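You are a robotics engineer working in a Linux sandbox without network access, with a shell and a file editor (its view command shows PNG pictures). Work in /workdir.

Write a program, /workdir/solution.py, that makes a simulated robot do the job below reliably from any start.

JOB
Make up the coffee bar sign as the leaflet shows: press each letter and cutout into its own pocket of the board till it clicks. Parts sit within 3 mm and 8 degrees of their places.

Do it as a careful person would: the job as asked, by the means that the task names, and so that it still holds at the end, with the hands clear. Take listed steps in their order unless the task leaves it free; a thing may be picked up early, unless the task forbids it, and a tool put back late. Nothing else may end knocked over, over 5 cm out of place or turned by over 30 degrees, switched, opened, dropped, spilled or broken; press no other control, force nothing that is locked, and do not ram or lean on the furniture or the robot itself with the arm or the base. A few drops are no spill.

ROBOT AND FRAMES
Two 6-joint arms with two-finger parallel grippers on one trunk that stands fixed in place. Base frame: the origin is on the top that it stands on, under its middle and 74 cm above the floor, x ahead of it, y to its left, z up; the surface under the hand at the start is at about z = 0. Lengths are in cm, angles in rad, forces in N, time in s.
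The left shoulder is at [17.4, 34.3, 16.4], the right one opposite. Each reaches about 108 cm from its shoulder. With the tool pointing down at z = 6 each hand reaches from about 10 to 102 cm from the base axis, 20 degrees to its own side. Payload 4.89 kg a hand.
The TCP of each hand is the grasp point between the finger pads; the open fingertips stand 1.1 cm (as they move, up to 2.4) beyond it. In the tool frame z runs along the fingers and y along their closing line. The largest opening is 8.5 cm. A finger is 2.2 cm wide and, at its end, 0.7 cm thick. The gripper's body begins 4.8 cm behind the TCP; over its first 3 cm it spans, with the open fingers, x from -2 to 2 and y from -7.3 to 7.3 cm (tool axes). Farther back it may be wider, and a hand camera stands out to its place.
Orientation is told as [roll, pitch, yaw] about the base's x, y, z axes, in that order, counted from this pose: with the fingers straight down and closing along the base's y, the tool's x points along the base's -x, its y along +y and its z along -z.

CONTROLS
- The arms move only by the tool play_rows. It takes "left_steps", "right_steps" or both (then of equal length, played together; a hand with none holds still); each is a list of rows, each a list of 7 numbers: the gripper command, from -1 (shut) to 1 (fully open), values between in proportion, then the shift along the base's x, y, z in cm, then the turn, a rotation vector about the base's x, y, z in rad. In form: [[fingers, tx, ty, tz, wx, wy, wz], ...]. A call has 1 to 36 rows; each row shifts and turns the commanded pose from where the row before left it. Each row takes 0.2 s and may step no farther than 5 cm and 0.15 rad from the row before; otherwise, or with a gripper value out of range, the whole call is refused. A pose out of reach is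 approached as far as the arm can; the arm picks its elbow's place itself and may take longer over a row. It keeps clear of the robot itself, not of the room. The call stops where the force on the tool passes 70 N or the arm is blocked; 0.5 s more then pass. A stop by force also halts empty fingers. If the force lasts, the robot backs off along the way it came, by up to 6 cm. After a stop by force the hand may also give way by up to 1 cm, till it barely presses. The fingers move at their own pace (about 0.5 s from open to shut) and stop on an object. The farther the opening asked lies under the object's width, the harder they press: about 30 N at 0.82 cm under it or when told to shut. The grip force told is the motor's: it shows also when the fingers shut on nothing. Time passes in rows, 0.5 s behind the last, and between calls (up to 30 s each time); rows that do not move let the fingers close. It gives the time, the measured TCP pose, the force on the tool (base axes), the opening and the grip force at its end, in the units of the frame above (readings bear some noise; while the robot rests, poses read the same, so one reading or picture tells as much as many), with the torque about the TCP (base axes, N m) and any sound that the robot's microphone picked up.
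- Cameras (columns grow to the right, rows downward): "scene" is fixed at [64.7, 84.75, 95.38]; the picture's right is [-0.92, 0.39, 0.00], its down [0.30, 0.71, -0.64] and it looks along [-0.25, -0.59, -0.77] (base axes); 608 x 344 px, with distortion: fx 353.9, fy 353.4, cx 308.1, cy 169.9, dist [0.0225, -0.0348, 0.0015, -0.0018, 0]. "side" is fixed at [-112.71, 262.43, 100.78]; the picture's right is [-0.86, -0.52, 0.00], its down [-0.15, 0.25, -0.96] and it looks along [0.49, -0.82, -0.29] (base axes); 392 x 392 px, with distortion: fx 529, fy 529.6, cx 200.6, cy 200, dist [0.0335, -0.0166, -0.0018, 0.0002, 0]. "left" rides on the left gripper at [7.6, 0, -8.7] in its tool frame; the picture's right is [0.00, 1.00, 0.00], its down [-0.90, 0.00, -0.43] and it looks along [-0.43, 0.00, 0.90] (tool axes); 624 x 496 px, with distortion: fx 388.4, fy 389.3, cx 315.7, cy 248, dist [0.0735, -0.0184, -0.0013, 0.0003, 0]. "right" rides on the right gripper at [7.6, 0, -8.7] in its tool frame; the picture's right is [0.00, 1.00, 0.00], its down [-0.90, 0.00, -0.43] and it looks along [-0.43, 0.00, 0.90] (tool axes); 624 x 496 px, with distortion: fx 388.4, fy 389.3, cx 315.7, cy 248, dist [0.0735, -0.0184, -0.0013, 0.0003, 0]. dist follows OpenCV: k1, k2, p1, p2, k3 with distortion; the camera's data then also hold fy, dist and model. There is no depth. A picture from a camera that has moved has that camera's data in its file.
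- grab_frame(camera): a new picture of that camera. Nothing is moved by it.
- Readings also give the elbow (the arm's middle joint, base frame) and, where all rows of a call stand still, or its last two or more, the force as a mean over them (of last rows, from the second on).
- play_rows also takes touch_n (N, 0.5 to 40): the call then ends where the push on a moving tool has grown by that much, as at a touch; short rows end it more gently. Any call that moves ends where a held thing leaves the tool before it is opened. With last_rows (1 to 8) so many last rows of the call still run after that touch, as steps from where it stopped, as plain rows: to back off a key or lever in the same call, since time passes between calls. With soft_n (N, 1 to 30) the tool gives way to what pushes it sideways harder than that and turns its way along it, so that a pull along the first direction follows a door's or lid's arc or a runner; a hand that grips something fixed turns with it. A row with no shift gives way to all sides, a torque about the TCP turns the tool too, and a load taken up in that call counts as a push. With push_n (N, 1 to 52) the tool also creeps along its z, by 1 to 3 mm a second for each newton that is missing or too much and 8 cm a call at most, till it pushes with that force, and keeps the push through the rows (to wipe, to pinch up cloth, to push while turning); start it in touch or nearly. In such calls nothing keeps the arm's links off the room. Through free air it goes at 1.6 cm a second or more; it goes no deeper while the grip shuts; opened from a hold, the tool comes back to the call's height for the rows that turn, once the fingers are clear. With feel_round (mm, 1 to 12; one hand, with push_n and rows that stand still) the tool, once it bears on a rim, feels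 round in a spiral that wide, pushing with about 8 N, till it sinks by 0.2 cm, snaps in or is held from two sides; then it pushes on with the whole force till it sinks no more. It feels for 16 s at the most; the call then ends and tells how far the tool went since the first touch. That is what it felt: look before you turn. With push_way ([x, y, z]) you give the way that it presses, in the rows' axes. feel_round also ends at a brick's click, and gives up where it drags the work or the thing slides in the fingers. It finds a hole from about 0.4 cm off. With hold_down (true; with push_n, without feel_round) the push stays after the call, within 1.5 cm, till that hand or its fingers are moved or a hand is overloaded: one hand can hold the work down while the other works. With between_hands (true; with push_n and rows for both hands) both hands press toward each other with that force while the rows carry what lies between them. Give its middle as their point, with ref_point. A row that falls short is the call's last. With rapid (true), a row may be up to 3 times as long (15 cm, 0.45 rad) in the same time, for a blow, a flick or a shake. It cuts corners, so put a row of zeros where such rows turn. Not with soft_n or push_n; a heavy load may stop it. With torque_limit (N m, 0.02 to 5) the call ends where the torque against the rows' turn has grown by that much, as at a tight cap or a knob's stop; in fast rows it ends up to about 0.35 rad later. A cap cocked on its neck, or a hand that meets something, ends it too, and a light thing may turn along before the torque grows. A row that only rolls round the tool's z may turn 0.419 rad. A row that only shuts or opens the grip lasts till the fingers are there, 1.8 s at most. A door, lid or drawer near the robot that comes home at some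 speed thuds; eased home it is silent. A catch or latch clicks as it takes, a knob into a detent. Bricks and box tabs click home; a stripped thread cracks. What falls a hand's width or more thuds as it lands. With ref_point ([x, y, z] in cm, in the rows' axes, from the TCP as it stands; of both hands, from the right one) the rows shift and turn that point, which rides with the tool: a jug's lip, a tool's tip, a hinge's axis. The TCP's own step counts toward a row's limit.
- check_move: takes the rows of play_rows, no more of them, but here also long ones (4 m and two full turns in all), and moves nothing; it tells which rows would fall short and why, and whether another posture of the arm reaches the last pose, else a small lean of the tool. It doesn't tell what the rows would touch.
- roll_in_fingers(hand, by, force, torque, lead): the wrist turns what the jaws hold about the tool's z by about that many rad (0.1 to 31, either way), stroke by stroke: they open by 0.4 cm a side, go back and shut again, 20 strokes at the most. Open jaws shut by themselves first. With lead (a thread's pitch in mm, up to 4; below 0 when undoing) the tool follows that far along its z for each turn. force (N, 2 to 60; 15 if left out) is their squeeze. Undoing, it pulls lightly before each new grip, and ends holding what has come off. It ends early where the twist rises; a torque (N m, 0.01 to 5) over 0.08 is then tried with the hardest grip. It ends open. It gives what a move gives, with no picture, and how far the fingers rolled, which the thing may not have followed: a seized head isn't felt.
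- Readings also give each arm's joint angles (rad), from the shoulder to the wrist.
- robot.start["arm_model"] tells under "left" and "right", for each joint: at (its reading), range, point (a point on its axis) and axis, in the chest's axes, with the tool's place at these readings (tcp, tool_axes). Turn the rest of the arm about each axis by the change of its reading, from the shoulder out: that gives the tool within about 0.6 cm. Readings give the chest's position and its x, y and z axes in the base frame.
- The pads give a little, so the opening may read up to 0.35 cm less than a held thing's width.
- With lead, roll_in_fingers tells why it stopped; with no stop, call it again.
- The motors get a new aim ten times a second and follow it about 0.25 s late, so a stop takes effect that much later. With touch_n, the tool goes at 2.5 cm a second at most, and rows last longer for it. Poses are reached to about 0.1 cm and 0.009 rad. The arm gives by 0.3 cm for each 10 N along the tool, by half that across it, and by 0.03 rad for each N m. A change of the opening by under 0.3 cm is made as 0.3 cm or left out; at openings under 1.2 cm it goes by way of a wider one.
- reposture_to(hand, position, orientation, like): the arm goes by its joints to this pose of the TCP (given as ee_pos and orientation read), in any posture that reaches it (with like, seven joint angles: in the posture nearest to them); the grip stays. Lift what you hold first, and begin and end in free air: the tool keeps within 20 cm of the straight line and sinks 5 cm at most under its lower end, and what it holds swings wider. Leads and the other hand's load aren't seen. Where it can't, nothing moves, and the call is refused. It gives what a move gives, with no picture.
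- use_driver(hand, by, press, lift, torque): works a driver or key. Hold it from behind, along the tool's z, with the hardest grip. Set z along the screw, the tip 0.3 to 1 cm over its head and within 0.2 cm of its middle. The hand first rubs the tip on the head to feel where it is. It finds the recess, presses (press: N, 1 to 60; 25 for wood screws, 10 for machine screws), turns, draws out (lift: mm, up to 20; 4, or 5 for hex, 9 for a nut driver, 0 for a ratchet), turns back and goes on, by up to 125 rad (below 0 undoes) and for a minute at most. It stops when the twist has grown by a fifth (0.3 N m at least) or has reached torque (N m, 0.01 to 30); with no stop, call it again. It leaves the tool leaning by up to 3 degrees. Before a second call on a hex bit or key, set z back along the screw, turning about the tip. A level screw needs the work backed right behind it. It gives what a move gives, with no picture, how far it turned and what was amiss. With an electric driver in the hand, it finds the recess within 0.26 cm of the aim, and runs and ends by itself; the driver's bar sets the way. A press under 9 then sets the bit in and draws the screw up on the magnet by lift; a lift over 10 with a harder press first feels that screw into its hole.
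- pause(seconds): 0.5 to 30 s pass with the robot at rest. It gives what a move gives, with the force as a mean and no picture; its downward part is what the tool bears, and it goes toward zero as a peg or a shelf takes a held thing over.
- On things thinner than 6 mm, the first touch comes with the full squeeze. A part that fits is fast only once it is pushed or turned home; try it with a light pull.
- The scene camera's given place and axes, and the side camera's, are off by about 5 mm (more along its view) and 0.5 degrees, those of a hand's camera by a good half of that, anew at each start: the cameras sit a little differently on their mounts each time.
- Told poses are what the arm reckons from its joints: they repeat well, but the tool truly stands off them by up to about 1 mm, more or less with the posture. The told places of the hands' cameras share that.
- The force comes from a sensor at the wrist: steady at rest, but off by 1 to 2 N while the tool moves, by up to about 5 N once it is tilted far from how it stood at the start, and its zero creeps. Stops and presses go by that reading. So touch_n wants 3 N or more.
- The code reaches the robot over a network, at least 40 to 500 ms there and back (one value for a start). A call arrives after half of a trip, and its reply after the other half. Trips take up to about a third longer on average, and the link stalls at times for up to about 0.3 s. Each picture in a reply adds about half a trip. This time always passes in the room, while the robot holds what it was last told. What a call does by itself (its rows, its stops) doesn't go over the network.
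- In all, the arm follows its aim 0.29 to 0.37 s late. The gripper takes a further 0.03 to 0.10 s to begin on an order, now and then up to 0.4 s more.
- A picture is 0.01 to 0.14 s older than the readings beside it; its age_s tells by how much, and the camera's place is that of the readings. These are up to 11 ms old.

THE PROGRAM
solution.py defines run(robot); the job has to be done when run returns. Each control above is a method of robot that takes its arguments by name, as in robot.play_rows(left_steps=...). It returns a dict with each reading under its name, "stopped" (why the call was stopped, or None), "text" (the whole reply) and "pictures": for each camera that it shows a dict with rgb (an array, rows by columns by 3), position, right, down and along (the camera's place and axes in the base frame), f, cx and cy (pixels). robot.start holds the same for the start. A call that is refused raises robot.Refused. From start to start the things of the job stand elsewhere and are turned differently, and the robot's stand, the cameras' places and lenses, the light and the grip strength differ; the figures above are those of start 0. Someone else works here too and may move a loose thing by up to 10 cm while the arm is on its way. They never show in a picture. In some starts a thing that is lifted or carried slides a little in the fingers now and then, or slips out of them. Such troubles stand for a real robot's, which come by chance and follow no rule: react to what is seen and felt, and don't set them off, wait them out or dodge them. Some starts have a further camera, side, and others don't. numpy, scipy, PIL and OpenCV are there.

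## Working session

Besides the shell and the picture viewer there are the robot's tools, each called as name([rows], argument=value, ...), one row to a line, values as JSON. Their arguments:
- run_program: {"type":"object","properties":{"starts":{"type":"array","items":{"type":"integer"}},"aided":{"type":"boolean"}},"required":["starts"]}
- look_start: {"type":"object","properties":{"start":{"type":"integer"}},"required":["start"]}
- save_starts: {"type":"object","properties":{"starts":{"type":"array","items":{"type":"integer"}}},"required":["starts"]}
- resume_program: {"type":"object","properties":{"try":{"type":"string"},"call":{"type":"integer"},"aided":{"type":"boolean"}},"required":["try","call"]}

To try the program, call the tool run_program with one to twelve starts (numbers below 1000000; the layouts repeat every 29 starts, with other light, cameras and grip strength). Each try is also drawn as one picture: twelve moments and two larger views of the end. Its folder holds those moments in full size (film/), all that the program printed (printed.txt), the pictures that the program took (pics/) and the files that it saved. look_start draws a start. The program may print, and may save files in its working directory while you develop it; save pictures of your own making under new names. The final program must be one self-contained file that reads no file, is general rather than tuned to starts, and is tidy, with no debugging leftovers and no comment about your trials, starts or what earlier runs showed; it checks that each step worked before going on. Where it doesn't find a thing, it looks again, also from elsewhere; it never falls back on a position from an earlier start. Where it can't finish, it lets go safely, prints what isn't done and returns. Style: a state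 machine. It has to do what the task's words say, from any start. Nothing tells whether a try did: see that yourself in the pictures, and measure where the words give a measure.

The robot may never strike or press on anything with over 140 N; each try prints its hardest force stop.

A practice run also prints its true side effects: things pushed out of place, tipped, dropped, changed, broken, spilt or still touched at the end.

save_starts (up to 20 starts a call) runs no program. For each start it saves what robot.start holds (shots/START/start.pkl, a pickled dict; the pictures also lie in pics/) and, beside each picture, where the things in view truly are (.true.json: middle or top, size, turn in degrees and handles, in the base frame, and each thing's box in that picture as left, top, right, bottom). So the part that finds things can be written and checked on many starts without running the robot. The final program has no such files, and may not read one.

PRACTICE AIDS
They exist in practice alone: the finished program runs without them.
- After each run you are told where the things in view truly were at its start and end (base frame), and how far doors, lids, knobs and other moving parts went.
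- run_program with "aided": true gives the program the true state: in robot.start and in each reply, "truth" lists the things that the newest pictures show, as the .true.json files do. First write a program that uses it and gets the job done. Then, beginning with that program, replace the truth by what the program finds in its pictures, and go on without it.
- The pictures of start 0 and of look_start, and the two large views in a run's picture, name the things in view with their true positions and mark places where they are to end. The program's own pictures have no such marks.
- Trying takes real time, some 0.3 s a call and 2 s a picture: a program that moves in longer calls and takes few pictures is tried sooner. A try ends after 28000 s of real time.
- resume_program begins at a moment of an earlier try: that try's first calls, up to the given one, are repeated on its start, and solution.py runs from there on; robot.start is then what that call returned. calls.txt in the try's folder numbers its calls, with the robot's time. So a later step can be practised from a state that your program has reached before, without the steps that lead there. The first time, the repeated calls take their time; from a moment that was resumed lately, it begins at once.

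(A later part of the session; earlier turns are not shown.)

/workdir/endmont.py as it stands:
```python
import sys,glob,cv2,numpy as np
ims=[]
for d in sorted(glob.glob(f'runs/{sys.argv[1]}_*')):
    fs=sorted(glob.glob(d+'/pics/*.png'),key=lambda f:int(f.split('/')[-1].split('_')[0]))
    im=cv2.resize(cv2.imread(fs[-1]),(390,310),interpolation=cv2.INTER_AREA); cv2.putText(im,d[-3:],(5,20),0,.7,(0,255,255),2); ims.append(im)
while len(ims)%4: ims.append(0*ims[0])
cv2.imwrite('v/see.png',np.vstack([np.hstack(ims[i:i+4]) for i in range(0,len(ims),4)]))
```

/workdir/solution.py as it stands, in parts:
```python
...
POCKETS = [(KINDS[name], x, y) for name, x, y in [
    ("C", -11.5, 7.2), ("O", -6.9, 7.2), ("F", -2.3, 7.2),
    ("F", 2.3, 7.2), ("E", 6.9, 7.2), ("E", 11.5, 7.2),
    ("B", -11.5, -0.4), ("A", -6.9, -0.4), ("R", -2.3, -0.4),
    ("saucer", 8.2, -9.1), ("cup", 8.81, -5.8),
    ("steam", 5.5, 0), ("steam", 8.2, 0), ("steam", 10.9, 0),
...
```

run_program(starts=[239,240,241,242,243,244,245,246,247,248])

```text
start 239: the program ran to its end; ended at 681 s after 446 calls; force stops 0; side effects: none; picture: runs/039_start239/film.png
truly, at the start (base frame, cm): sign board middle [36.0, 4.1, 0.9], turned -88.0 degrees; cream c letter middle [33.6, 25.8, 1.0], turned 108.0 degrees; cream o letter middle [23.1, -16.2, 1.0], turned -76.0 degrees; cream f letter middle [30.9, -34.5, 1.0], turned -118.0 degrees; cream f letter middle [18.6, 22.1, 1.0], turned 118.0 degrees; cream e letter middle [26.9, 27.5, 1.0], turned -10.0 degrees; cream e letter middle [11.4, 28.9, 1.0], turned 156.0 degrees; yellow b letter middle [44.6, -32.4, 1.0], turned -99.0 degrees; yellow a letter middle [14.5, -3.5, 1.0], turned -87.0 degrees; yellow r letter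 middle [5.2, -21.8, 1.0], turned -89.0 degrees; cup cutout middle [38.3, 49.8, 1.0], turned 174.0 degrees; saucer cutout middle [28.9, 50.5, 0.6], turned 124.0 degrees; steam cutout middle [19.3, 2.5, 1.0], turned 40.0 degrees; steam cutout middle [18.9, -22.3, 1.0], turned 111.0 degrees; steam cutout middle [14.0, 8.2, 1.0], turned -43.0 degrees; bean cutout middle [32.0, 34.8, 1.0], turned -117.0 degrees
truly, at the end (base frame, cm): sign board middle [36.2, 4.0, 0.9], turned -88.0 degrees; cream c letter middle [42.9, 15.8, 2.3], turned -88.0 degrees; cream o letter middle [43.1, 11.2, 2.3], turned -88.0 degrees; cream f letter middle [43.3, 6.6, 2.3], turned -88.0 degrees; cream f letter middle [43.5, 2.0, 2.3], turned -88.0 degrees; cream e letter middle [43.6, -2.6, 2.3], turned -88.0 degrees; cream e letter middle [43.8, -7.2, 2.3], turned -88.0 degrees; yellow b letter middle [35.3, 15.5, 2.3], turned -88.0 degrees; yellow a letter middle [35.5, 10.9, 2.3], turned -87.0 degrees; yellow r letter middle [35.7, 6.3, 2.3], turned -87.0 degrees; cup cutout middle [30.7, -5.0, 2.3], turned -89.0 degrees; saucer cutout middle [27.4, -4.5, 2.3], turned -88.0 degrees; steam cutout middle [36.4, -1.5, 2.3], turned 92.0 degrees; steam cutout middle [36.6, -6.9, 2.3], turned 92.0 degrees; steam cutout middle [36.5, -4.2, 2.3], turned -88.0 degrees; bean cutout middle [28.7, 7.8, 2.3], turned -85.0 degrees
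16 of 16 parts are seated.

start 240: the program ran to its end; ended at 794 s after 468 calls; force stops 0; side effects: none; picture: runs/039_start240/film.png
truly, at the start (base frame, cm): sign board middle [37.1, -3.6, 0.9], turned 177.0 degrees; cream c letter middle [56.6, 31.3, 1.0], turned -128.0 degrees; cream o letter middle [28.9, -22.0, 1.0], turned 70.0 degrees; cream f letter middle [7.8, -27.4, 1.0], turned -130.0 degrees; cream f letter middle [10.7, 17.4, 1.0], turned 30.0 degrees; cream e letter middle [29.1, 30.4, 1.0], turned -78.0 degrees; cream e letter middle [43.7, 16.0, 1.0], turned -128.0 degrees; yellow b letter middle [20.5, -44.4, 1.0], turned -85.0 degrees; yellow a letter middle [55.2, -42.6, 1.0], turned 95.0 degrees; yellow r letter middle [40.5, -29.8, 1.0], turned 18.0 degrees; cup cutout middle [39.5, 41.3, 1.0], turned -6.0 degrees; saucer cutout middle [37.3, 13.8, 0.6], turned -92.0 degrees; steam cutout middle [46.7, -21.8, 1.0], turned 154.0 degrees; steam cutout middle [15.6, -8.7, 1.0], turned -158.0 degrees; steam cutout middle [50.5, 19.0, 1.0], turned -175.0 degrees; bean cutout middle [8.1, 25.9, 1.0], turned 63.0 degrees
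truly, at the end (base frame, cm): sign board middle [37.2, -3.6, 0.9], turned 177.0 degrees; cream c letter middle [48.3, -11.4, 2.3], turned 177.0 degrees; cream o letter middle [43.7, -11.2, 2.3], turned -3.0 degrees; cream f letter middle [34.5, -10.6, 2.3], turned 177.0 degrees; cream f letter middle [39.1, -10.9, 2.3], turned 176.0 degrees; cream e letter middle [25.3, -10.1, 2.3], turned 177.0 degrees; cream e letter middle [29.9, -10.4, 2.3], turned 177.0 degrees; yellow b letter middle [48.7, -3.8, 2.3], turned 177.0 degrees; yellow a letter middle [44.1, -3.6, 2.3], turned 176.0 degrees; yellow r letter middle [39.5, -3.3, 2.3], turned 177.0 degrees; cup cutout middle [28.7, 2.7, 2.3], turned 177.0 degrees; saucer cutout middle [29.5, 6.0, 2.3], turned 177.0 degrees; steam cutout middle [31.7, -3.3, 2.3], turned 177.0 degrees; steam cutout middle [29.0, -3.1, 2.3], turned 176.0 degrees; steam cutout middle [26.3, -3.0, 2.3], turned 177.0 degrees; bean cutout middle [41.6, 3.5, 2.3], turned 177.0 degrees
16 of 16 parts are seated.

start 241: the program ran to its end; ended at 1064 s after 654 calls; force stops 0; side effects: none; picture: runs/039_start241/film.png
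truly, at the start (base frame, cm): sign board middle [34.7, 22.5, 0.9], turned -90.0 degrees; cream c letter middle [18.6, 16.0, 1.0], turned 128.0 degrees; cream o letter middle [28.2, -3.9, 1.0], turned -51.0 degrees; cream f letter middle [8.4, -11.9, 1.0], turned 18.0 degrees; cream f letter middle [49.9, 51.9, 1.0], turned -136.0 degrees; cream e letter middle [14.0, 57.4, 1.0], turned -136.0 degrees; cream e letter middle [38.9, 53.2, 1.0], turned -162.0 degrees; yellow b letter middle [40.3, -2.4, 1.0], turned 104.0 degrees; yellow a letter middle [53.6, -18.1, 1.0], turned -81.0 degrees; yellow r letter middle [37.3, -11.0, 1.0], turned 172.0 degrees; cup cutout middle [36.3, 43.1, 1.0], turned 145.0 degrees; saucer cutout middle [28.1, 55.2, 0.6], turned -145.0 degrees; steam cutout middle [19.5, -12.2, 1.0], turned -175.0 degrees; steam cutout middle [11.6, 13.1, 1.0], turned 145.0 degrees; steam cutout middle [45.8, 62.9, 1.0], turned -72.0 degrees; bean cutout middle [23.2, 44.1, 1.0], turned 171.0 degrees
truly, at the end (base frame, cm): sign board middle [34.9, 22.5, 0.9], turned -90.0 degrees; cream c letter middle [42.0, 34.0, 2.3], turned -90.0 degrees; cream o letter middle [42.0, 29.4, 2.3], turned -90.0 degrees; cream f letter middle [42.1, 20.2, 2.3], turned -90.0 degrees; cream f letter middle [42.1, 24.8, 2.3], turned -90.0 degrees; cream e letter middle [42.1, 11.0, 2.3], turned -90.0 degrees; cream e letter middle [42.1, 15.6, 2.3], turned -90.0 degrees; yellow b letter middle [34.4, 33.9, 2.3], turned -90.0 degrees; yellow a letter middle [34.4, 29.3, 2.3], turned -90.0 degrees; yellow r letter middle [34.5, 24.7, 2.3], turned -90.0 degrees; cup cutout middle [29.1, 13.6, 2.3], turned -90.0 degrees; saucer cutout middle [25.8, 14.2, 2.3],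 turned -90.0 degrees; steam cutout middle [34.9, 11.6, 2.3], turned 90.0 degrees; steam cutout middle [34.9, 17.0, 2.3], turned -89.0 degrees; steam cutout middle [34.9, 14.3, 2.3], turned -90.0 degrees; bean cutout middle [27.6, 26.4, 2.3], turned 90.0 degrees
16 of 16 parts are seated.

start 242: the program ran to its end; ended at 858 s after 474 calls; force stops 0; side effects: none; picture: runs/039_start242/film.png
truly, at the start (base frame, cm): sign board middle [31.0, -17.8, 0.9], turned -2.0 degrees; cream c letter middle [45.7, 30.6, 1.0], turned -38.0 degrees; cream o letter middle [36.1, -37.7, 1.0], turned 78.0 degrees; cream f letter middle [26.3, -59.3, 1.0], turned 164.0 degrees; cream f letter middle [57.9, 18.6, 1.0], turned 85.0 degrees; cream e letter middle [45.7, 3.3, 1.0], turned 85.0 degrees; cream e letter middle [19.5, 14.1, 1.0], turned -48.0 degrees; yellow b letter middle [50.5, -54.2, 1.0], turned 39.0 degrees; yellow a letter middle [27.1, -47.1, 1.0], turned -162.0 degrees; yellow r letter middle [18.1, -65.2, 1.0], turned 62.0 degrees; cup cutout middle [29.7, 22.5, 1.0], turned 50.0 degrees; saucer cutout middle [50.6, 10.9, 0.6], turned 150.0 degrees; steam cutout middle [37.8, -69.7, 1.0], turned 30.0 degrees; steam cutout middle [11.9, -54.2, 1.0], turned -162.0 degrees; steam cutout middle [38.7, 0.2, 1.0], turned -104.0 degrees; bean cutout middle [21.2, -1.0, 1.0], turned -43.0 degrees
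truly, at the end (base frame, cm): sign board middle [31.0, -17.8, 0.9], turned -2.0 degrees; cream c letter middle [19.7, -10.3, 2.3], turned -1.0 degrees; cream o letter middle [24.3, -10.4, 2.3], turned 179.0 degrees; cream f letter middle [33.5, -10.6, 2.3], turned -2.0 degrees; cream f letter middle [28.9, -10.5, 2.3], turned -2.0 degrees; cream e letter middle [42.7, -10.9, 2.3], turned -2.0 degrees; cream e letter middle [38.1, -10.8, 2.3], turned -2.0 degrees; yellow b letter middle [19.5, -17.9, 2.3], turned -2.0 degrees; yellow a letter middle [24.1, -18.0, 2.3], turned -2.0 degrees; yellow r letter middle [28.7, -18.1, 2.3], turned -2.0 degrees; cup cutout middle [39.6, -23.8, 2.3], turned -2.0 degrees; saucer cutout middle [38.9, -27.1, 2.3], turned -2.0 degrees; steam cutout middle [39.2, -18.0, 2.3], turned 179.0 degrees; steam cutout middle [41.9, -18.1, 2.3], turned -2.0 degrees; steam cutout middle [36.5, -17.9, 2.3], turned -1.0 degrees; bean cutout middle [26.8, -25.0, 2.3], turned -2.0 degrees
16 of 16 parts are seated.

start 243: the program ran to its end; ended at 841 s after 505 calls; force stops 0; side effects: none; picture: runs/039_start243/film.png
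truly, at the start (base frame, cm): sign board middle [22.0, 16.8, 0.9], turned 180.0 degrees; cream c letter middle [35.4, 61.3, 1.0], turned -28.0 degrees; cream o letter middle [41.2, -0.8, 1.0], turned 48.0 degrees; cream f letter middle [48.6, -12.2, 1.0], turned 135.0 degrees; cream f letter middle [12.7, 56.2, 1.0], turned -12.0 degrees; cream e letter middle [30.6, 52.5, 1.0], turned -101.0 degrees; cream e letter middle [21.5, 38.1, 1.0], turned -154.0 degrees; yellow b letter middle [34.4, -11.6, 1.0], turned -93.0 degrees; yellow a letter middle [28.9, -25.7, 1.0], turned 66.0 degrees; yellow r letter middle [17.4, -1.1, 1.0], turned -160.0 degrees; cup cutout middle [42.9, 43.3, 1.0], turned -91.0 degrees; saucer cutout middle [39.8, 34.2, 0.6], turned -124.0 degrees; steam cutout middle [8.8, -6.2, 1.0], turned -84.0 degrees; steam cutout middle [26.1, 0.7, 1.0], turned -61.0 degrees; steam cutout middle [21.6, 71.2, 1.0], turned -30.0 degrees; bean cutout middle [47.3, 68.4, 1.0], turned -72.0 degrees
truly, at the end (base frame, cm): sign board middle [22.1, 16.8, 0.9], turned 180.0 degrees; cream c letter middle [33.5, 9.5, 2.3], turned 180.0 degrees; cream o letter middle [28.9, 9.5, 2.3], turned 0.0 degrees; cream f letter middle [24.3, 9.5, 2.3], turned 179.0 degrees; cream f letter middle [19.7, 9.6, 2.3], turned 180.0 degrees; cream e letter middle [15.1, 9.6, 2.3], turned 180.0 degrees; cream e letter middle [10.5, 9.6, 2.3], turned 180.0 degrees; yellow b letter middle [33.6, 17.1, 2.3], turned 180.0 degrees; yellow a letter middle [29.0, 17.1, 2.3], turned 180.0 degrees; yellow r letter middle [24.4, 17.1, 2.3], turned 180.0 degrees; cup cutout middle [13.3, 22.6, 2.3], turned 180.0 degrees; saucer cutout middle [13.9, 25.9, 2.3], turned 180.0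 degrees; steam cutout middle [11.2, 16.8, 2.3], turned 0.0 degrees; steam cutout middle [16.6, 16.8, 2.3], turned 0.0 degrees; steam cutout middle [13.9, 16.8, 2.3], turned 180.0 degrees; bean cutout middle [32.1, 24.0, 2.3], turned 179.0 degrees
16 of 16 parts are seated.

start 244: the program ran to its end; ended at 770 s after 498 calls; force stops 0; side effects: none; picture: runs/039_start244/film.png
truly, at the start (base frame, cm): sign board middle [26.6, 9.6, 0.9], turned 99.0 degrees; cream c letter middle [47.0, 35.4, 1.0], turned -60.0 degrees; cream o letter middle [16.2, -32.6, 1.0], turned -90.0 degrees; cream f letter middle [3.8, -15.2, 1.0], turned -39.0 degrees; cream f letter middle [37.1, 37.1, 1.0], turned -32.0 degrees; cream e letter middle [26.4, 32.2, 1.0], turned 49.0 degrees; cream e letter middle [26.3, 58.1, 1.0], turned 143.0 degrees; yellow b letter middle [42.1, -39.8, 1.0], turned 58.0 degrees; yellow a letter middle [61.4, -18.7, 1.0], turned -10.0 degrees; yellow r letter middle [29.6, -14.3, 1.0], turned 102.0 degrees; cup cutout middle [28.1, 45.5, 1.0], turned -98.0 degrees; saucer cutout middle [47.0, 13.8, 0.6], turned 152.0 degrees; steam cutout middle [52.5, -17.3, 1.0], turned 135.0 degrees; steam cutout middle [46.2, -27.6, 1.0], turned -29.0 degrees; steam cutout middle [38.8, 54.8, 1.0], turned 144.0 degrees; bean cutout middle [52.8, 2.0, 1.0], turned -57.0 degrees
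truly, at the end (base frame, cm): sign board middle [26.7, 9.5, 0.9], turned 99.0 degrees; cream c letter middle [21.4, -3.0, 2.3], turned 99.0 degrees; cream o letter middle [20.7, 1.6, 2.3], turned -81.0 degrees; cream f letter middle [19.2, 10.6, 2.3], turned 99.0 degrees; cream f letter middle [20.0, 6.1, 2.3], turned 99.0 degrees; cream e letter middle [18.5, 15.2, 2.3], turned 99.0 degrees; cream e letter middle [17.8, 19.7, 2.3], turned 99.0 degrees; yellow b letter middle [28.9, -1.8, 2.3], turned 99.0 degrees; yellow a letter middle [28.2, 2.8, 2.3], turned 99.0 degrees; yellow r letter middle [27.5, 7.3, 2.3], turned 99.0 degrees; cup cutout middle [31.1, 19.1, 2.3], turned 99.0 degrees; saucer cutout middle [34.4, 19.0, 2.3], turned 99.0 degrees; steam cutout middle [25.4, 17.6, 2.3], turned 99.0 degrees; steam cutout middle [25.0, 20.3, 2.3], turned -80.0 degrees; steam cutout middle [25.8, 14.9, 2.3], turned 99.0 degrees; bean cutout middle [35.5, 0.8, 2.3], turned -81.0 degrees
16 of 16 parts are seated.

start 245: the program ran to its end; ended at 680 s after 439 calls; force stops 0; side effects: none; picture: runs/039_start245/film.png
truly, at the start (base frame, cm): sign board middle [37.0, 12.2, 0.9], turned -91.0 degrees; cream c letter middle [28.1, 40.1, 1.0], turned 33.0 degrees; cream o letter middle [15.7, -7.4, 1.0], turned -176.0 degrees; cream f letter middle [56.9, -28.9, 1.0], turned -164.0 degrees; cream f letter middle [17.7, 31.5, 1.0], turned 165.0 degrees; cream e letter middle [29.5, 60.3, 1.0], turned -176.0 degrees; cream e letter middle [17.9, 21.3, 1.0], turned 166.0 degrees; yellow b letter middle [34.1, -23.0, 1.0], turned 116.0 degrees; yellow a letter middle [20.7, -33.5, 1.0], turned 170.0 degrees; yellow r letter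 middle [24.5, -19.2, 1.0], turned 94.0 degrees; cup cutout middle [63.2, 34.2, 1.0], turned -98.0 degrees; saucer cutout middle [23.7, 48.5, 0.6], turned 95.0 degrees; steam cutout middle [53.0, -14.6, 1.0], turned -104.0 degrees; steam cutout middle [44.2, -15.6, 1.0], turned 73.0 degrees; steam cutout middle [39.2, 36.4, 1.0], turned -158.0 degrees; bean cutout middle [19.6, 13.3, 1.0], turned -158.0 degrees
truly, at the end (base frame, cm): sign board middle [37.2, 12.3, 0.9], turned -91.0 degrees; cream c letter middle [44.6, 23.7, 2.3], turned -91.0 degrees; cream o letter middle [44.5, 19.1, 2.3], turned 89.0 degrees; cream f letter middle [44.4, 14.5, 2.3], turned -91.0 degrees; cream f letter middle [44.3, 9.9, 2.3], turned -91.0 degrees; cream e letter middle [44.2, 5.3, 2.3], turned -91.0 degrees; cream e letter middle [44.1, 0.7, 2.3], turned -91.0 degrees; yellow b letter middle [37.0, 23.8, 2.3], turned -90.0 degrees; yellow a letter middle [36.9, 19.2, 2.3], turned -91.0 degrees; yellow r letter middle [36.8, 14.6, 2.3], turned -91.0 degrees; cup cutout middle [31.2, 3.6, 2.3], turned -91.0 degrees; saucer cutout middle [27.9, 4.3, 2.3], turned -91.0 degrees; steam cutout middle [37.1, 6.8, 2.3], turned -92.0 degrees; steam cutout middle [37.0, 4.1, 2.3], turned 89.0 degrees; steam cutout middle [37.0, 1.4, 2.3], turned 89.0 degrees; bean cutout middle [30.0, 22.5, 2.3], turned -91.0 degrees
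16 of 16 parts are seated.

start 246: the program ran to its end; ended at 768 s after 512 calls; force stops 0; side effects: none; picture: runs/039_start246/film.png
truly, at the start (base frame, cm): sign board middle [39.1, 7.7, 0.9], turned -83.0 degrees; cream c letter middle [47.7, 42.2, 1.0], turned -30.0 degrees; cream o letter middle [49.8, -18.1, 1.0], turned -117.0 degrees; cream f letter middle [20.3, -34.0, 1.0], turned 171.0 degrees; cream f letter middle [61.8, 35.1, 1.0], turned -11.0 degrees; cream e letter middle [18.1, 11.9, 1.0], turned 146.0 degrees; cream e letter middle [34.5, 57.0, 1.0], turned 172.0 degrees; yellow b letter middle [36.4, -35.9, 1.0], turned -32.0 degrees; yellow a letter middle [20.4, 21.8, 1.0], turned 0.0 degrees; yellow r letter middle [58.8, -19.4, 1.0], turned 115.0 degrees; cup cutout middle [37.7, 41.5, 1.0], turned 135.0 degrees; saucer cutout middle [43.9, 29.2, 0.6], turned 67.0 degrees; steam cutout middle [40.6, -14.4, 1.0], turned -43.0 degrees; steam cutout middle [37.1, -29.1, 1.0], turned -113.0 degrees; steam cutout middle [11.0, 27.2, 1.0], turned 40.0 degrees; bean cutout middle [29.2, 43.8, 1.0], turned -78.0 degrees
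truly, at the end (base frame, cm): sign board middle [39.3, 7.7, 0.9], turned -83.0 degrees; cream c letter middle [45.1, 19.9, 2.3], turned -83.0 degrees; cream o letter middle [45.7, 15.4, 2.3], turned -84.0 degrees; cream f letter middle [46.2, 10.8, 2.3], turned -83.0 degrees; cream f letter middle [46.7, 6.2, 2.3], turned -84.0 degrees; cream e letter middle [47.3, 1.7, 2.3], turned -84.0 degrees; cream e letter middle [47.8, -2.9, 2.3], turned -83.0 degrees; yellow b letter middle [37.6, 19.0, 2.3], turned -84.0 degrees; yellow a letter middle [38.1, 14.5, 2.3], turned -84.0 degrees; yellow r letter middle [38.6, 9.9, 2.3], turned -83.0 degrees; cup cutout middle [34.6, -1.7, 2.3], turned -84.0 degrees; saucer cutout middle [31.2, -1.5, 2.3], turned -83.0 degrees; steam cutout middle [40.3, -0.5, 2.3], turned -84.0 degrees; steam cutout middle [40.0, 2.2, 2.3], turned -83.0 degrees; steam cutout middle [40.6, -3.2, 2.3], turned 96.0 degrees; bean cutout middle [31.6, 10.8, 2.3], turned -83.0 degrees
16 of 16 parts are seated.

start 247: the program ran to its end; ended at 766 s after 510 calls; force stops 0; side effects: none; picture: runs/039_start247/film.png
truly, at the start (base frame, cm): sign board middle [31.1, 20.5, 0.9], turned -165.0 degrees; cream c letter middle [22.4, 47.4, 1.0], turned 3.0 degrees; cream o letter middle [29.8, -14.0, 1.0], turned -145.0 degrees; cream f letter middle [35.4, -29.6, 1.0], turned -61.0 degrees; cream f letter middle [16.0, 58.2, 1.0], turned -34.0 degrees; cream e letter middle [37.5, 41.8, 1.0], turned 179.0 degrees; cream e letter middle [41.9, 61.2, 1.0], turned 126.0 degrees; yellow b letter middle [44.8, -10.6, 1.0], turned 89.0 degrees; yellow a letter middle [23.7, -4.5, 1.0], turned 47.0 degrees; yellow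 r letter middle [23.4, -21.6, 1.0], turned -11.0 degrees; cup cutout middle [30.0, 44.9, 1.0], turned 98.0 degrees; saucer cutout middle [40.5, 50.2, 0.6], turned -141.0 degrees; steam cutout middle [12.4, -1.2, 1.0], turned 31.0 degrees; steam cutout middle [42.5, -2.5, 1.0], turned -2.0 degrees; steam cutout middle [43.1, 38.6, 1.0], turned 86.0 degrees; bean cutout middle [43.6, 43.1, 1.0], turned 93.0 degrees
truly, at the end (base frame, cm): sign board middle [31.2, 20.4, 0.9], turned -165.0 degrees; cream c letter middle [44.2, 16.5, 2.3], turned -164.0 degrees; cream o letter middle [39.8, 15.2, 2.3], turned -165.0 degrees; cream f letter middle [35.3, 14.0, 2.3], turned -165.0 degrees; cream f letter middle [30.9, 12.8, 2.3], turned -165.0 degrees; cream e letter middle [26.4, 11.6, 2.3], turned -165.0 degrees; cream e letter middle [22.0, 10.4, 2.3], turned -165.0 degrees; yellow b letter middle [42.2, 23.8, 2.3], turned -165.0 degrees; yellow a letter middle [37.7, 22.6, 2.3], turned -165.0 degrees; yellow r letter middle [33.3, 21.3, 2.3], turned -165.0 degrees; cup cutout middle [21.2, 23.6, 2.3], turned -165.0 degrees; saucer cutout middle [20.9, 27.0, 2.3], turned -164.0 degrees; steam cutout middle [23.3, 18.2, 2.3], turned 15.0 degrees; steam cutout middle [20.7, 17.5, 2.3], turned 15.0 degrees; steam cutout middle [25.9, 18.9, 2.3], turned 15.0 degrees; bean cutout middle [38.9, 30.0, 2.3], turned 15.0 degrees
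16 of 16 parts are seated.

start 248: the program ran to its end; ended at 718 s after 475 calls; force stops 0; side effects: none; picture: runs/039_start248/film.png
truly, at the start (base frame, cm): sign board middle [36.5, 9.0, 0.9], turned -89.0 degrees; cream c letter middle [45.6, 50.3, 1.0], turned 46.0 degrees; cream o letter middle [14.3, -30.7, 1.0], turned -149.0 degrees; cream f letter middle [10.1, 3.7, 1.0], turned 47.0 degrees; cream f letter middle [32.3, 32.1, 1.0], turned -69.0 degrees; cream e letter middle [21.0, 38.6, 1.0], turned 173.0 degrees; cream e letter middle [43.1, 58.3, 1.0], turned 175.0 degrees; yellow b letter middle [30.9, -25.2, 1.0], turned 24.0 degrees; yellow a letter middle [30.2, -12.4, 1.0], turned 108.0 degrees; yellow r letter middle [13.9, -22.1, 1.0], turned 148.0 degrees; cup cutout middle [43.6, 40.8, 1.0], turned 180.0 degrees; saucer cutout middle [40.5, 30.2, 0.6], turned -175.0 degrees; steam cutout middle [46.4, -10.7, 1.0], turned -95.0 degrees; steam cutout middle [45.3, -20.1, 1.0], turned 31.0 degrees; steam cutout middle [20.9, 18.7, 1.0], turned -44.0 degrees; bean cutout middle [22.5, 28.7, 1.0], turned 127.0 degrees
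truly, at the end (base frame, cm): sign board middle [36.7, 9.0, 0.9], turned -89.0 degrees; cream c letter middle [43.6, 20.6, 2.3], turned -89.0 degrees; cream o letter middle [43.7, 16.0, 2.3], turned -89.0 degrees; cream f letter middle [43.9, 6.8, 2.3], turned -88.0 degrees; cream f letter middle [43.8, 11.4, 2.3], turned -89.0 degrees; cream e letter middle [44.1, -2.4, 2.3], turned -89.0 degrees; cream e letter middle [44.0, 2.2, 2.3], turned -88.0 degrees; yellow b letter middle [36.0, 20.4, 2.3], turned -89.0 degrees; yellow a letter middle [36.1, 15.8, 2.3], turned -89.0 degrees; yellow r letter middle [36.2, 11.2, 2.3], turned -89.0 degrees; cup cutout middle [31.1, 0.0, 2.3], turned -89.0 degrees; saucer cutout middle [27.7, 0.6, 2.3], turned -89.0 degrees; steam cutout middle [36.8, 0.8, 2.3], turned -89.0 degrees; steam cutout middle [36.8, 3.5, 2.3], turned 92.0 degrees; steam cutout middle [36.9, -1.9, 2.3], turned -88.0 degrees; bean cutout middle [29.3, 12.8, 2.3], turned 94.0 degrees
16 of 16 parts are seated.
```

```bash
cd /workdir && md5sum solution.py runs/039_start239/solution.py && sed -n 150,297p solution.py && python endmont.py 039 && for d in runs/039_*; do echo $d $(ls $d/pics/*.png | wc -l) $(cat $d/printed.txt); done; head -5 runs/039_start241/calls.txt | cut -c1-250
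```

```text
9aae9eeceb555bb3670baf2984aab924  solution.py
9aae9eeceb555bb3670baf2984aab924  runs/039_start239/solution.py
        self.axis, self.centre, self.width, self.cost = axis, np.array(centre, float), width, cost
        self.contacts = [surface[np.abs((surface - centre) @ axis - half) < 0.06] for half in (width / 2, -width / 2)]


class Kind(Prism):
    """A sort of part. Its grips are given as (closing direction in degrees, x, y, width), the best first.
    `mirrors` are the directions about which it can be turned over and still look the same; it clicks
    only face up, though."""

    def __init__(self, name, colour, rings, grips, mirrors=(), half_turn=False):
        super().__init__(rings, THICK)
        self.name, self.colour = name, colour
        self.turns = [np.eye(4)] + [flat_pose(0, 0, 0, np.pi)] * half_turn
        self.mirrors = [pose_of(rotvec=np.pi * direction(degrees)) for degrees in mirrors]
        self.symmetries = self.turns + self.mirrors
        outline = np.vstack([self.rings[0], along_ring(self.rings[0], 0.3)[0]])
        surface = np.vstack([lifted(outline, z) for z in np.linspace(-self.half, self.half, 11)])
        self.grips = [Grip(surface, direction(degrees), (x, y, 0), width, 8 * rank)
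                      for rank, (degrees, x, y, width) in enumerate(grips)] + [Grip(surface, UP, (0, 0, 0), THICK, 0)]
        self.rests = self._resting_poses()
        slim = np.ptp(self.rings[0][:, 1]) < THICK
        self.usual_rests = [self.rests[0], self.rests[-1]] if slim else self.rests[:1]
        self.all_rests = self.alike(self.rests)
        # stood on end like this, a slim part tips over on to its base
        self.tipping = self.alike([self._standing(direction(-10))]) if slim else []
        self.edges = self._edge_samples()

    def _resting_poses(self):
        """The ways in which it can lie on z = 0 that look different, face up first."""
        rows, cols = np.nonzero(self.face)
        weight = np.array([cols.mean(), rows.mean()]) * self.CELL - self.radius
        hull = self.rings[0][ConvexHull(self.rings[0]).vertices]
        downs = [-UP, UP]
        for a, b, normal in zip(hull, np.roll(hull, -1, 0), outward(hull)):
            along = unit(b - a)
            if min((weight - a) @ along, (b - weight) @ along) > 0.1 * (a - weight) @ normal:
                downs.append(np.r_[normal, 0])
        rests = []
        for down in downs:
            if all(-rest[2, :3] @ turn[:3, :3] @ down < 0.999 for rest in rests for turn in self.symmetries):
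                rests.append(self._standing(down))
        return rests

    def _standing(self, down):
        """Its pose on z = 0 with one of its own directions pointing down."""
        axis = np.cross(UP, down) if down[2] == 0 else direction(0)
        return pose_of((0, 0, (self.corners @ down).max()), axis * np.arccos(-down[2]))

    def _edge_samples(self):
        """Rows of (point, direction, normal of one face, normal of the other) along the sharp edges."""
        rows = []
        for ring in self.rings:
            normal = lifted(outward(ring), 0)
            points, sides = along_ring(ring, 0.22)
            for up in (UP, -UP):
                rows += [(p, np.cross(up, normal[i]), up, normal[i])
                         for p, i in zip(lifted(points, up[2] * self.half), sides)]
            for corner, before, after in zip(ring, np.roll(normal, 1, 0), normal):
                if np.cross(before, after)[2] > 0:
                    rows += [(np.r_[corner, z], UP, before, after) for z in np.linspace(-0.75, 0.75, 7)]
        return np.array(rows, float)

    def alike(self, rests):
        """These resting poses and those that look the same but have another side down."""
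        return list({tuple((rest @ turn)[2, :3].round(2)): rest @ turn
                     for rest in rests for turn in self.symmetries}.values())

    def nearest(self, pose, to):
        """Of the poses that look like this one, that which is turned least from another."""
        return max((pose @ turn for turn in self.symmetries), key=lambda p: (p[:3, :3] * to[:3, :3]).sum())

    def gap(self, a, b):
        return gap(self.nearest(a, b), b)

    def rests_near(self, pose):
        return sorted(self.all_rests, key=lambda rest: -rest[2, :3] @ pose[2, :3])

    def settled(self, pose):
        """The nearest pose in which it lies on the table."""
        rest = self.rests_near(pose)[0]
        turn = pose[:3, :3] @ rest[:3, :3].T
        return flat_pose(*pose[:2, 3], 0, np.arctan2(turn[1, 0] - turn[0, 1], turn[0, 0] + turn[1, 1])) @ rest


def ellipse(a, b, degrees, corners=16):
    t = np.arange(corners) * 2 * np.pi / corners
    return moved(flat_pose(0, 0, 0, np.radians(degrees)), np.c_[a * np.cos(t), b * np.sin(t), 0 * t])[:, :2]


KINDS = {kind.name: kind for kind in [
    Kind("C", "cream", [[(-1.8, -1.5), (-.9, -2.4), (1.8, -2.4), (1.8, -1.42), (-.5, -1.42), (-.82, -1.1),
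                         (-.82, 1.1), (-.5, 1.42), (1.8, 1.42), (1.8, 2.4), (-.9, 2.4), (-1.8, 1.5)]],
         [(90, 0.1, 0, 4.8), (0, 0, 1.3, 3.6)], mirrors=[0]),
    Kind("O", "cream", [[(-1.8, -1.5), (-.9, -2.4), (.9, -2.4), (1.8, -1.5), (1.8, 1.5), (.9, 2.4), (-.9, 2.4),
                         (-1.8, 1.5)],
                        [(-.82, -1.1), (-.82, 1.1), (-.5, 1.42), (.5, 1.42), (.82, 1.1), (.82, -1.1), (.5, -1.42),
                         (-.5, -1.42)]],
         [(90, 0, 0, 4.8), (0, 0, 0, 3.6)], mirrors=[0, 90], half_turn=True),
    Kind("F", "cream", [[(-1.8, -2.4), (-.82, -2.4), (-.82, -.48), (1.2, -.48), (1.2, .48), (-.82, .48),
                         (-.82, 1.42), (1.8, 1.42), (1.8, 2.4), (-1.8, 2.4)]],
         [(90, -0.9, 0, 4.8), (0, 0, 1.4, 3.6), (0, -1.31, -1.75, 0.98)]),
    Kind("E", "cream", [[(-1.8, -2.4), (1.8, -2.4), (1.8, -1.42), (-.82, -1.42), (-.82, -.48), (1.2, -.48),
                         (1.2, .48), (-.82, .48), (-.82, 1.42), (1.8, 1.42), (1.8, 2.4), (-1.8, 2.4)]],
         [(90, -0.2, 0, 4.8), (0, 0, 1.4, 3.6)], mirrors=[0]),
    Kind("B", "yellow", [[(-1.8, -2.4), (1, -2.4), (1.8, -1.6), (1.8, -.55), (1.3, .05), (1.7, .6), (1.7, 1.7),
                          (1, 2.4), (-1.8, 2.4)],
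                         [(-.82, -1.44), (-.82, -.48), (.75, -.48), (.75, -1.44)],
                         [(-.82, .48), (-.82, 1.44), (.75, 1.44), (.75, .48)]],
         [(90, -0.2, 0, 4.8), (0, 0, -0.7, 3.6)]),
    Kind("A", "yellow", [[(-1.8, -2.4), (-.82, -2.4), (-.82, -1), (.82, -1), (.82, -2.4), (1.8, -2.4), (1.8, 1.4),
                          (.8, 2.4), (-.8, 2.4), (-1.8, 1.4)],
                         [(-.82, 0), (-.82, 1.05), (-.42, 1.44), (.42, 1.44), (.82, 1.05), (.82, 0)]],
         [(90, 0, 0, 4.8), (0, 0, 0, 3.6)], mirrors=[90]),
    Kind("R", "yellow", [[(-1.8, -2.4), (-.82, -2.4), (-.82, -.5), (-.08, -.5), (.72, -2.4), (1.76, -2.4),
                          (.98, -.42), (1.8, .3), (1.8, 1.6), (1, 2.4), (-1.8, 2.4)],
                         [(-.82, .48), (-.82, 1.44), (.85, 1.44), (.85, .48)]],
         [(90, -0.7, 0, 4.8), (0, 0, 0.6, 3.6)]),
    Kind("cup", "red", [[(-2.9, 1.9), (-2.75, -.4), (-2.25, -1.4), (-1.5, -1.9), (.3, -1.9), (.95, -1.45),
                         (1.25, -.8), (2.3, -.7), (2.9, -.1), (2.9, .85), (2.4, 1.4), (1.66, 1.4), (1.68, 1.9)],
                        [(1.55, -.15), (1.55, .8), (2.1, .8), (2.35, .55), (2.35, .15), (2.1, -.15)]],
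         [(90, -0.5, 0, 3.8), (3.7, 0.05, 0.6, 5.72)]),
    Kind("saucer", "red", [[(-2.8, .6), (-2.55, -.05), (-1.8, -.6), (1.8, -.6), (2.55, -.05), (2.8, .6)]],
         [(90, 0, 0, 1.2), (0, 0, 0.3, 5.6)], mirrors=[90]),
    Kind("steam", "blue", [[(-.78, -.72), (-.17, -1.8), (.55, -1.38), (.18, -.7), (.78, .72), (.17, 1.8),
                            (-.55, 1.38), (-.18, .7)]],
         [(84.6, 0, 0, 3.62), (-6.2, 0, 0, 1.4)], half_turn=True),
    Kind("bean", "brown", [ellipse(1.8, 1.25, 30)],
         [(120, 0, 0, 2.5), (30, 0, 0, 3.6)], mirrors=[30, 120], half_turn=True),
]}

# The pockets (kind, x, y on the board) in the order of the leaflet's steps.
POCKETS = [(KINDS[name], x, y) for name, x, y in [
    ("C", -11.5, 7.2), ("O", -6.9, 7.2), ("F", -2.3, 7.2),
    ("F", 2.3, 7.2), ("E", 6.9, 7.2), ("E", 11.5, 7.2),
    ("B", -11.5, -0.4), ("A", -6.9, -0.4), ("R", -2.3, -0.4),
    ("saucer", 8.2, -9.1), ("cup", 8.81, -5.8),
    ("steam", 5.5, 0), ("steam", 8.2, 0), ("steam", 10.9, 0),
    ("bean", -10, -7.3), ("bean", -4, -7.3)]]
POCKET_RIMS = [grown(kind.rings[0], POCKET_PLAY) + (x, y) for kind, x, y in POCKETS]
BOARD = Prism([np.array([(-1, -1), (1, -1), (1, 1), (-1, 1)]) * BOARD_SIZE[:2] / 2], BOARD_SIZE[2])


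def seat_pose(board, pocket):
    """Where a part lies once it has clicked into that pocket."""
    _, x, y = POCKETS[pocket]
    return board @ pose_of((x, y, BOARD.half - POCKET_DEPTH + THICK / 2))


runs/039_start239 100 16 of 16 parts are seated.
runs/039_start240 109 16 of 16 parts are seated.
runs/039_start241 150 16 of 16 parts are seated.
runs/039_start242 107 16 of 16 parts are seated.
runs/039_start243 113 16 of 16 parts are seated.
runs/039_start244 109 16 of 16 parts are seated.
runs/039_start245 97 16 of 16 parts are seated.
runs/039_start246 110 16 of 16 parts are seated.
runs/039_start247 113 16 of 16 parts are seated.
runs/039_start248 106 16 of 16 parts are seated.
1 1.6 s play_rows
2 3.4 s play_rows
3 5.7 s play_rows
4 7.8 s play_rows
5 7.9 s grab_frame
```

View /workdir/v/see.png

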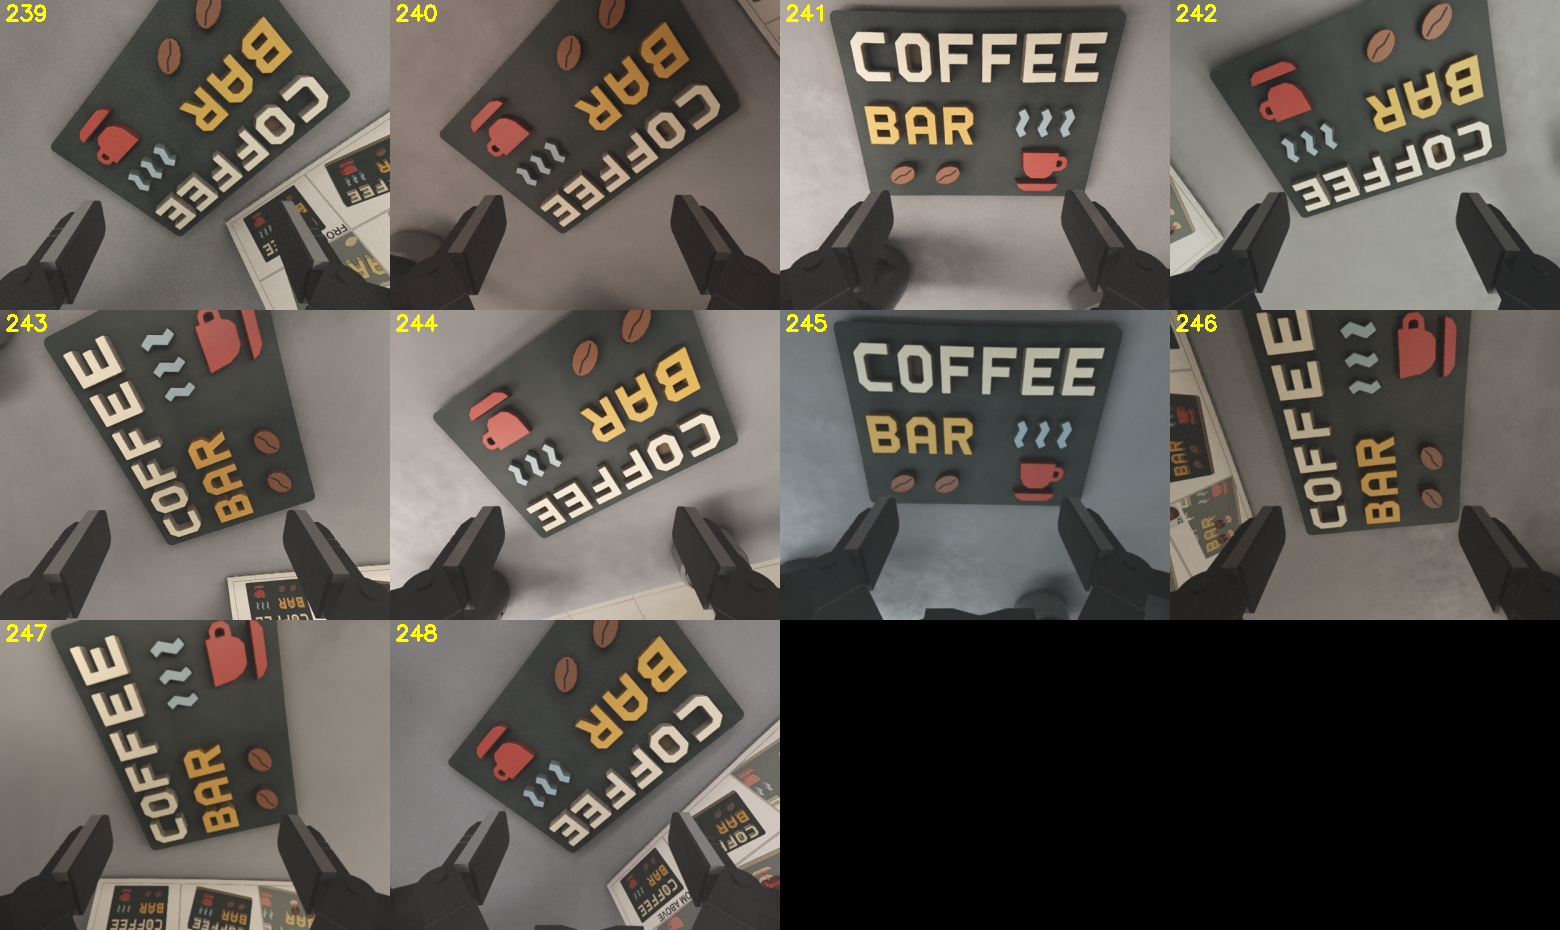

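```bash
cd /workdir && cat > meas39.py <<'EOF'
import numpy as np
from solution import POCKETS
names="C O F F E E B A R cup saucer steam steam steam bean".split()
D={
239:"36.2 4.0 -88;42.9 15.8 -88;43.1 11.2 -88;43.3 6.6 -88;43.5 2.0 -88;43.6 -2.6 -88;43.8 -7.2 -88;35.3 15.5 -88;35.5 10.9 -87;35.7 6.3 -87;30.7 -5.0 -89;27.4 -4.5 -88;36.4 -1.5 92;36.6 -6.9 92;36.5 -4.2 -88;28.7 7.8 -85",
240:"37.2 -3.6 177;48.3 -11.4 177;43.7 -11.2 -3;34.5 -10.6 177;39.1 -10.9 176;25.3 -10.1 177;29.9 -10.4 177;48.7 -3.8 177;44.1 -3.6 176;39.5 -3.3 177;28.7 2.7 177;29.5 6.0 177;31.7 -3.3 177;29.0 -3.1 176;26.3 -3.0 177;41.6 3.5 177",
241:"34.9 22.5 -90;42.0 34.0 -90;42.0 29.4 -90;42.1 20.2 -90;42.1 24.8 -90;42.1 11.0 -90;42.1 15.6 -90;34.4 33.9 -90;34.4 29.3 -90;34.5 24.7 -90;29.1 13.6 -90;25.8 14.2 -90;34.9 11.6 90;34.9 17.0 -89;34.9 14.3 -90;27.6 26.4 90",
242:"31.0 -17.8 -2;19.7 -10.3 -1;24.3 -10.4 179;33.5 -10.6 -2;28.9 -10.5 -2;42.7 -10.9 -2;38.1 -10.8 -2;19.5 -17.9 -2;24.1 -18.0 -2;28.7 -18.1 -2;39.6 -23.8 -2;38.9 -27.1 -2;39.2 -18.0 179;41.9 -18.1 -2;36.5 -17.9 -1;26.8 -25.0 -2",
243:"22.1 16.8 180;33.5 9.5 180;28.9 9.5 0;24.3 9.5 179;19.7 9.6 180;15.1 9.6 180;10.5 9.6 180;33.6 17.1 180;29.0 17.1 180;24.4 17.1 180;13.3 22.6 180;13.9 25.9 180;11.2 16.8 0;16.6 16.8 0;13.9 16.8 180;32.1 24.0 179",
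244:"26.7 9.5 99;21.4 -3.0 99;20.7 1.6 -81;19.2 10.6 99;20.0 6.1 99;18.5 15.2 99;17.8 19.7 99;28.9 -1.8 99;28.2 2.8 99;27.5 7.3 99;31.1 19.1 99;34.4 19.0 99;25.4 17.6 99;25.0 20.3 -80;25.8 14.9 99;35.5 0.8 -81",
245:"37.2 12.3 -91;44.6 23.7 -91;44.5 19.1 89;44.4 14.5 -91;44.3 9.9 -91;44.2 5.3 -91;44.1 0.7 -91;37.0 23.8 -90;36.9 19.2 -91;36.8 14.6 -91;31.2 3.6 -91;27.9 4.3 -91;37.1 6.8 -92;37.0 4.1 89;37.0 1.4 89;30.0 22.5 -91",
246:"39.3 7.7 -83;45.1 19.9 -83;45.7 15.4 -84;46.2 10.8 -83;46.7 6.2 -84;47.3 1.7 -84;47.8 -2.9 -83;37.6 19.0 -84;38.1 14.5 -84;38.6 9.9 -83;34.6 -1.7 -84;31.2 -1.5 -83;40.3 -0.5 -84;40.0 2.2 -83;40.6 -3.2 96;31.6 10.8 -83",
247:"31.2 20.4 -165;44.2 16.5 -164;39.8 15.2 -165;35.3 14.0 -165;30.9 12.8 -165;26.4 11.6 -165;22.0 10.4 -165;42.2 23.8 -165;37.7 22.6 -165;33.3 21.3 -165;21.2 23.6 -165;20.9 27.0 -164;23.3 18.2 15;20.7 17.5 15;25.9 18.9 15;38.9 30.0 15",
248:"36.7 9.0 -89;43.6 20.6 -89;43.7 16.0 -89;43.9 6.8 -88;43.8 11.4 -89;44.1 -2.4 -89;44.0 2.2 -88;36.0 20.4 -89;36.1 15.8 -89;36.2 11.2 -89;31.1 0.0 -89;27.7 0.6 -89;36.8 0.8 -89;36.8 3.5 92;36.9 -1.9 -88;29.3 12.8 94"}
for s,t in D.items():
    r=np.array([x.split() for x in t.split(';')],float); b=r[0]; a=np.radians(b[2])
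    R=np.array([[np.cos(a),np.sin(a)],[-np.sin(a),np.cos(a)]]); used=set(); e=[]; g=[]
    for n,p in zip(names,r[1:]):
        q=R@(p[:2]-b[:2]); d,i=min((np.hypot(q[0]-x,q[1]-y),i) for i,(k,x,y) in enumerate(POCKETS) if k.name==n)
        used.add(i); m=180 if n in('O','steam','bean') else 360
        e.append(d*10); g.append(abs((p[2]-b[2]+m/2)%m-m/2))
    print(s,'pockets',len(used),'worst %.1f mm, %.0f deg'%(max(e),max(g)))
EOF
python meas39.py; cut -d' ' -f4- runs/039_*/calls.txt | cut -c1-80 | sort | uniq -c | sort -rn | head
```

```text
239 pockets 15 worst 1.1 mm, 3 deg
240 pockets 15 worst 1.0 mm, 1 deg
241 pockets 15 worst 1.4 mm, 1 deg
242 pockets 15 worst 1.1 mm, 1 deg
243 pockets 15 worst 1.4 mm, 1 deg
244 pockets 15 worst 0.6 mm, 1 deg
245 pockets 15 worst 1.1 mm, 1 deg
246 pockets 15 worst 1.2 mm, 1 deg
247 pockets 15 worst 1.2 mm, 1 deg
248 pockets 15 worst 1.3 mm, 3 deg
   3373 play_rows
   1074 grab_frame
    534 check_move
```

View /workdir/runs/039_start241/film.png

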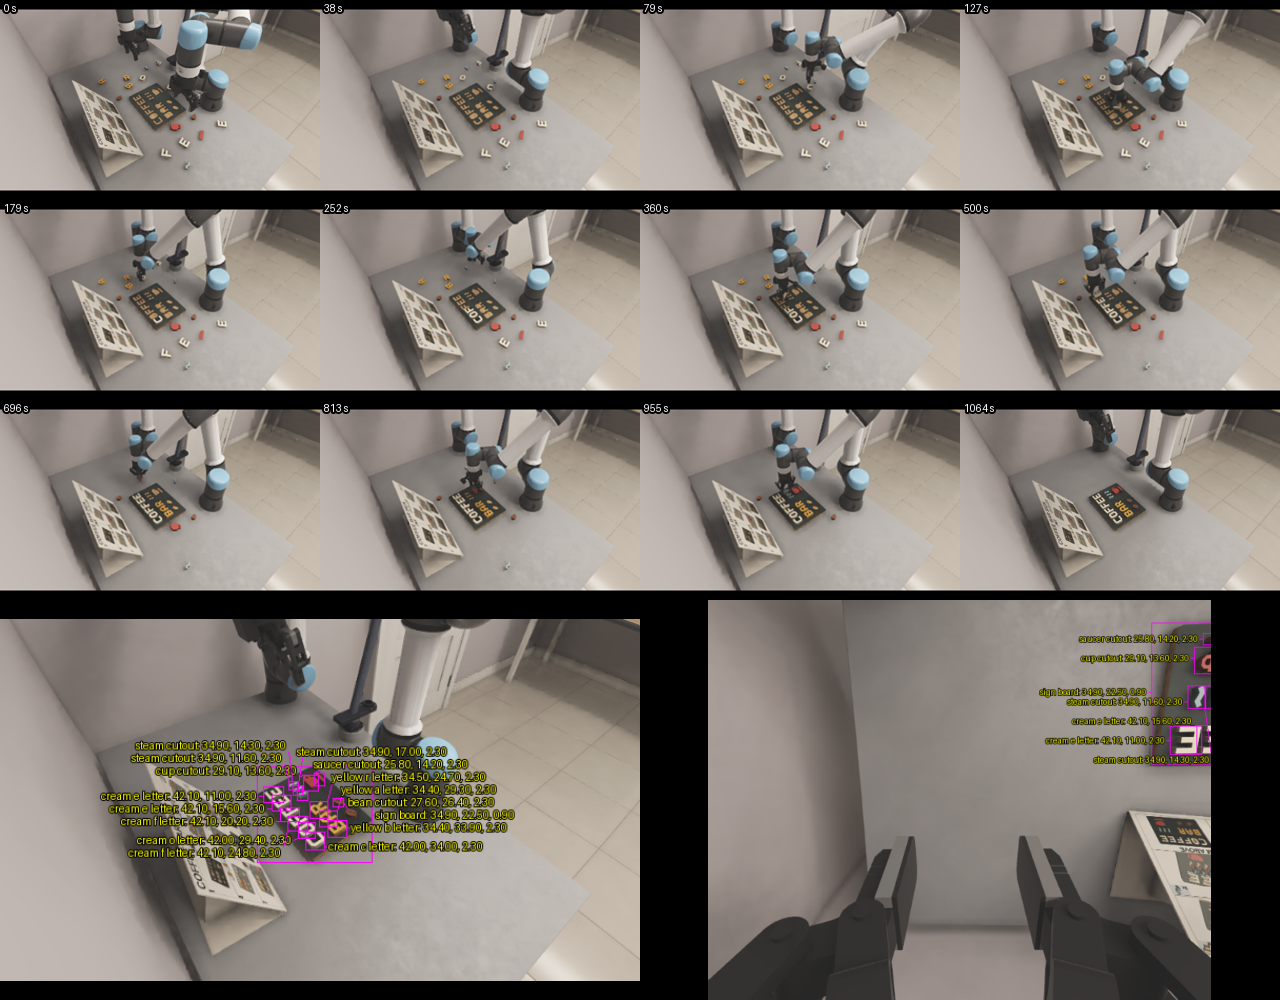

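```bash
cd /workdir && python - <<'EOF'
import glob,cv2,numpy as np
fs=sorted(glob.glob('runs/039_start241/pics/*.png'),key=lambda f:int(f.split('/')[-1].split('_')[0]))
fs=[f for f in fs if 'left' in f or 'right' in f]
print(len(fs))
ims=[]
for f in fs:
    im=cv2.resize(cv2.imread(f),(156,124),interpolation=cv2.INTER_AREA); cv2.putText(im,f.split('/')[-1][:5],(2,12),0,.42,(0,255,255),1); ims.append(im)
while len(ims)%12: ims.append(0*ims[0])
cv2.imwrite('v/s241.png',np.vstack([np.hstack(ims[i:i+12]) for i in range(0,len(ims),12)]))
EOF
```

```text
148
```

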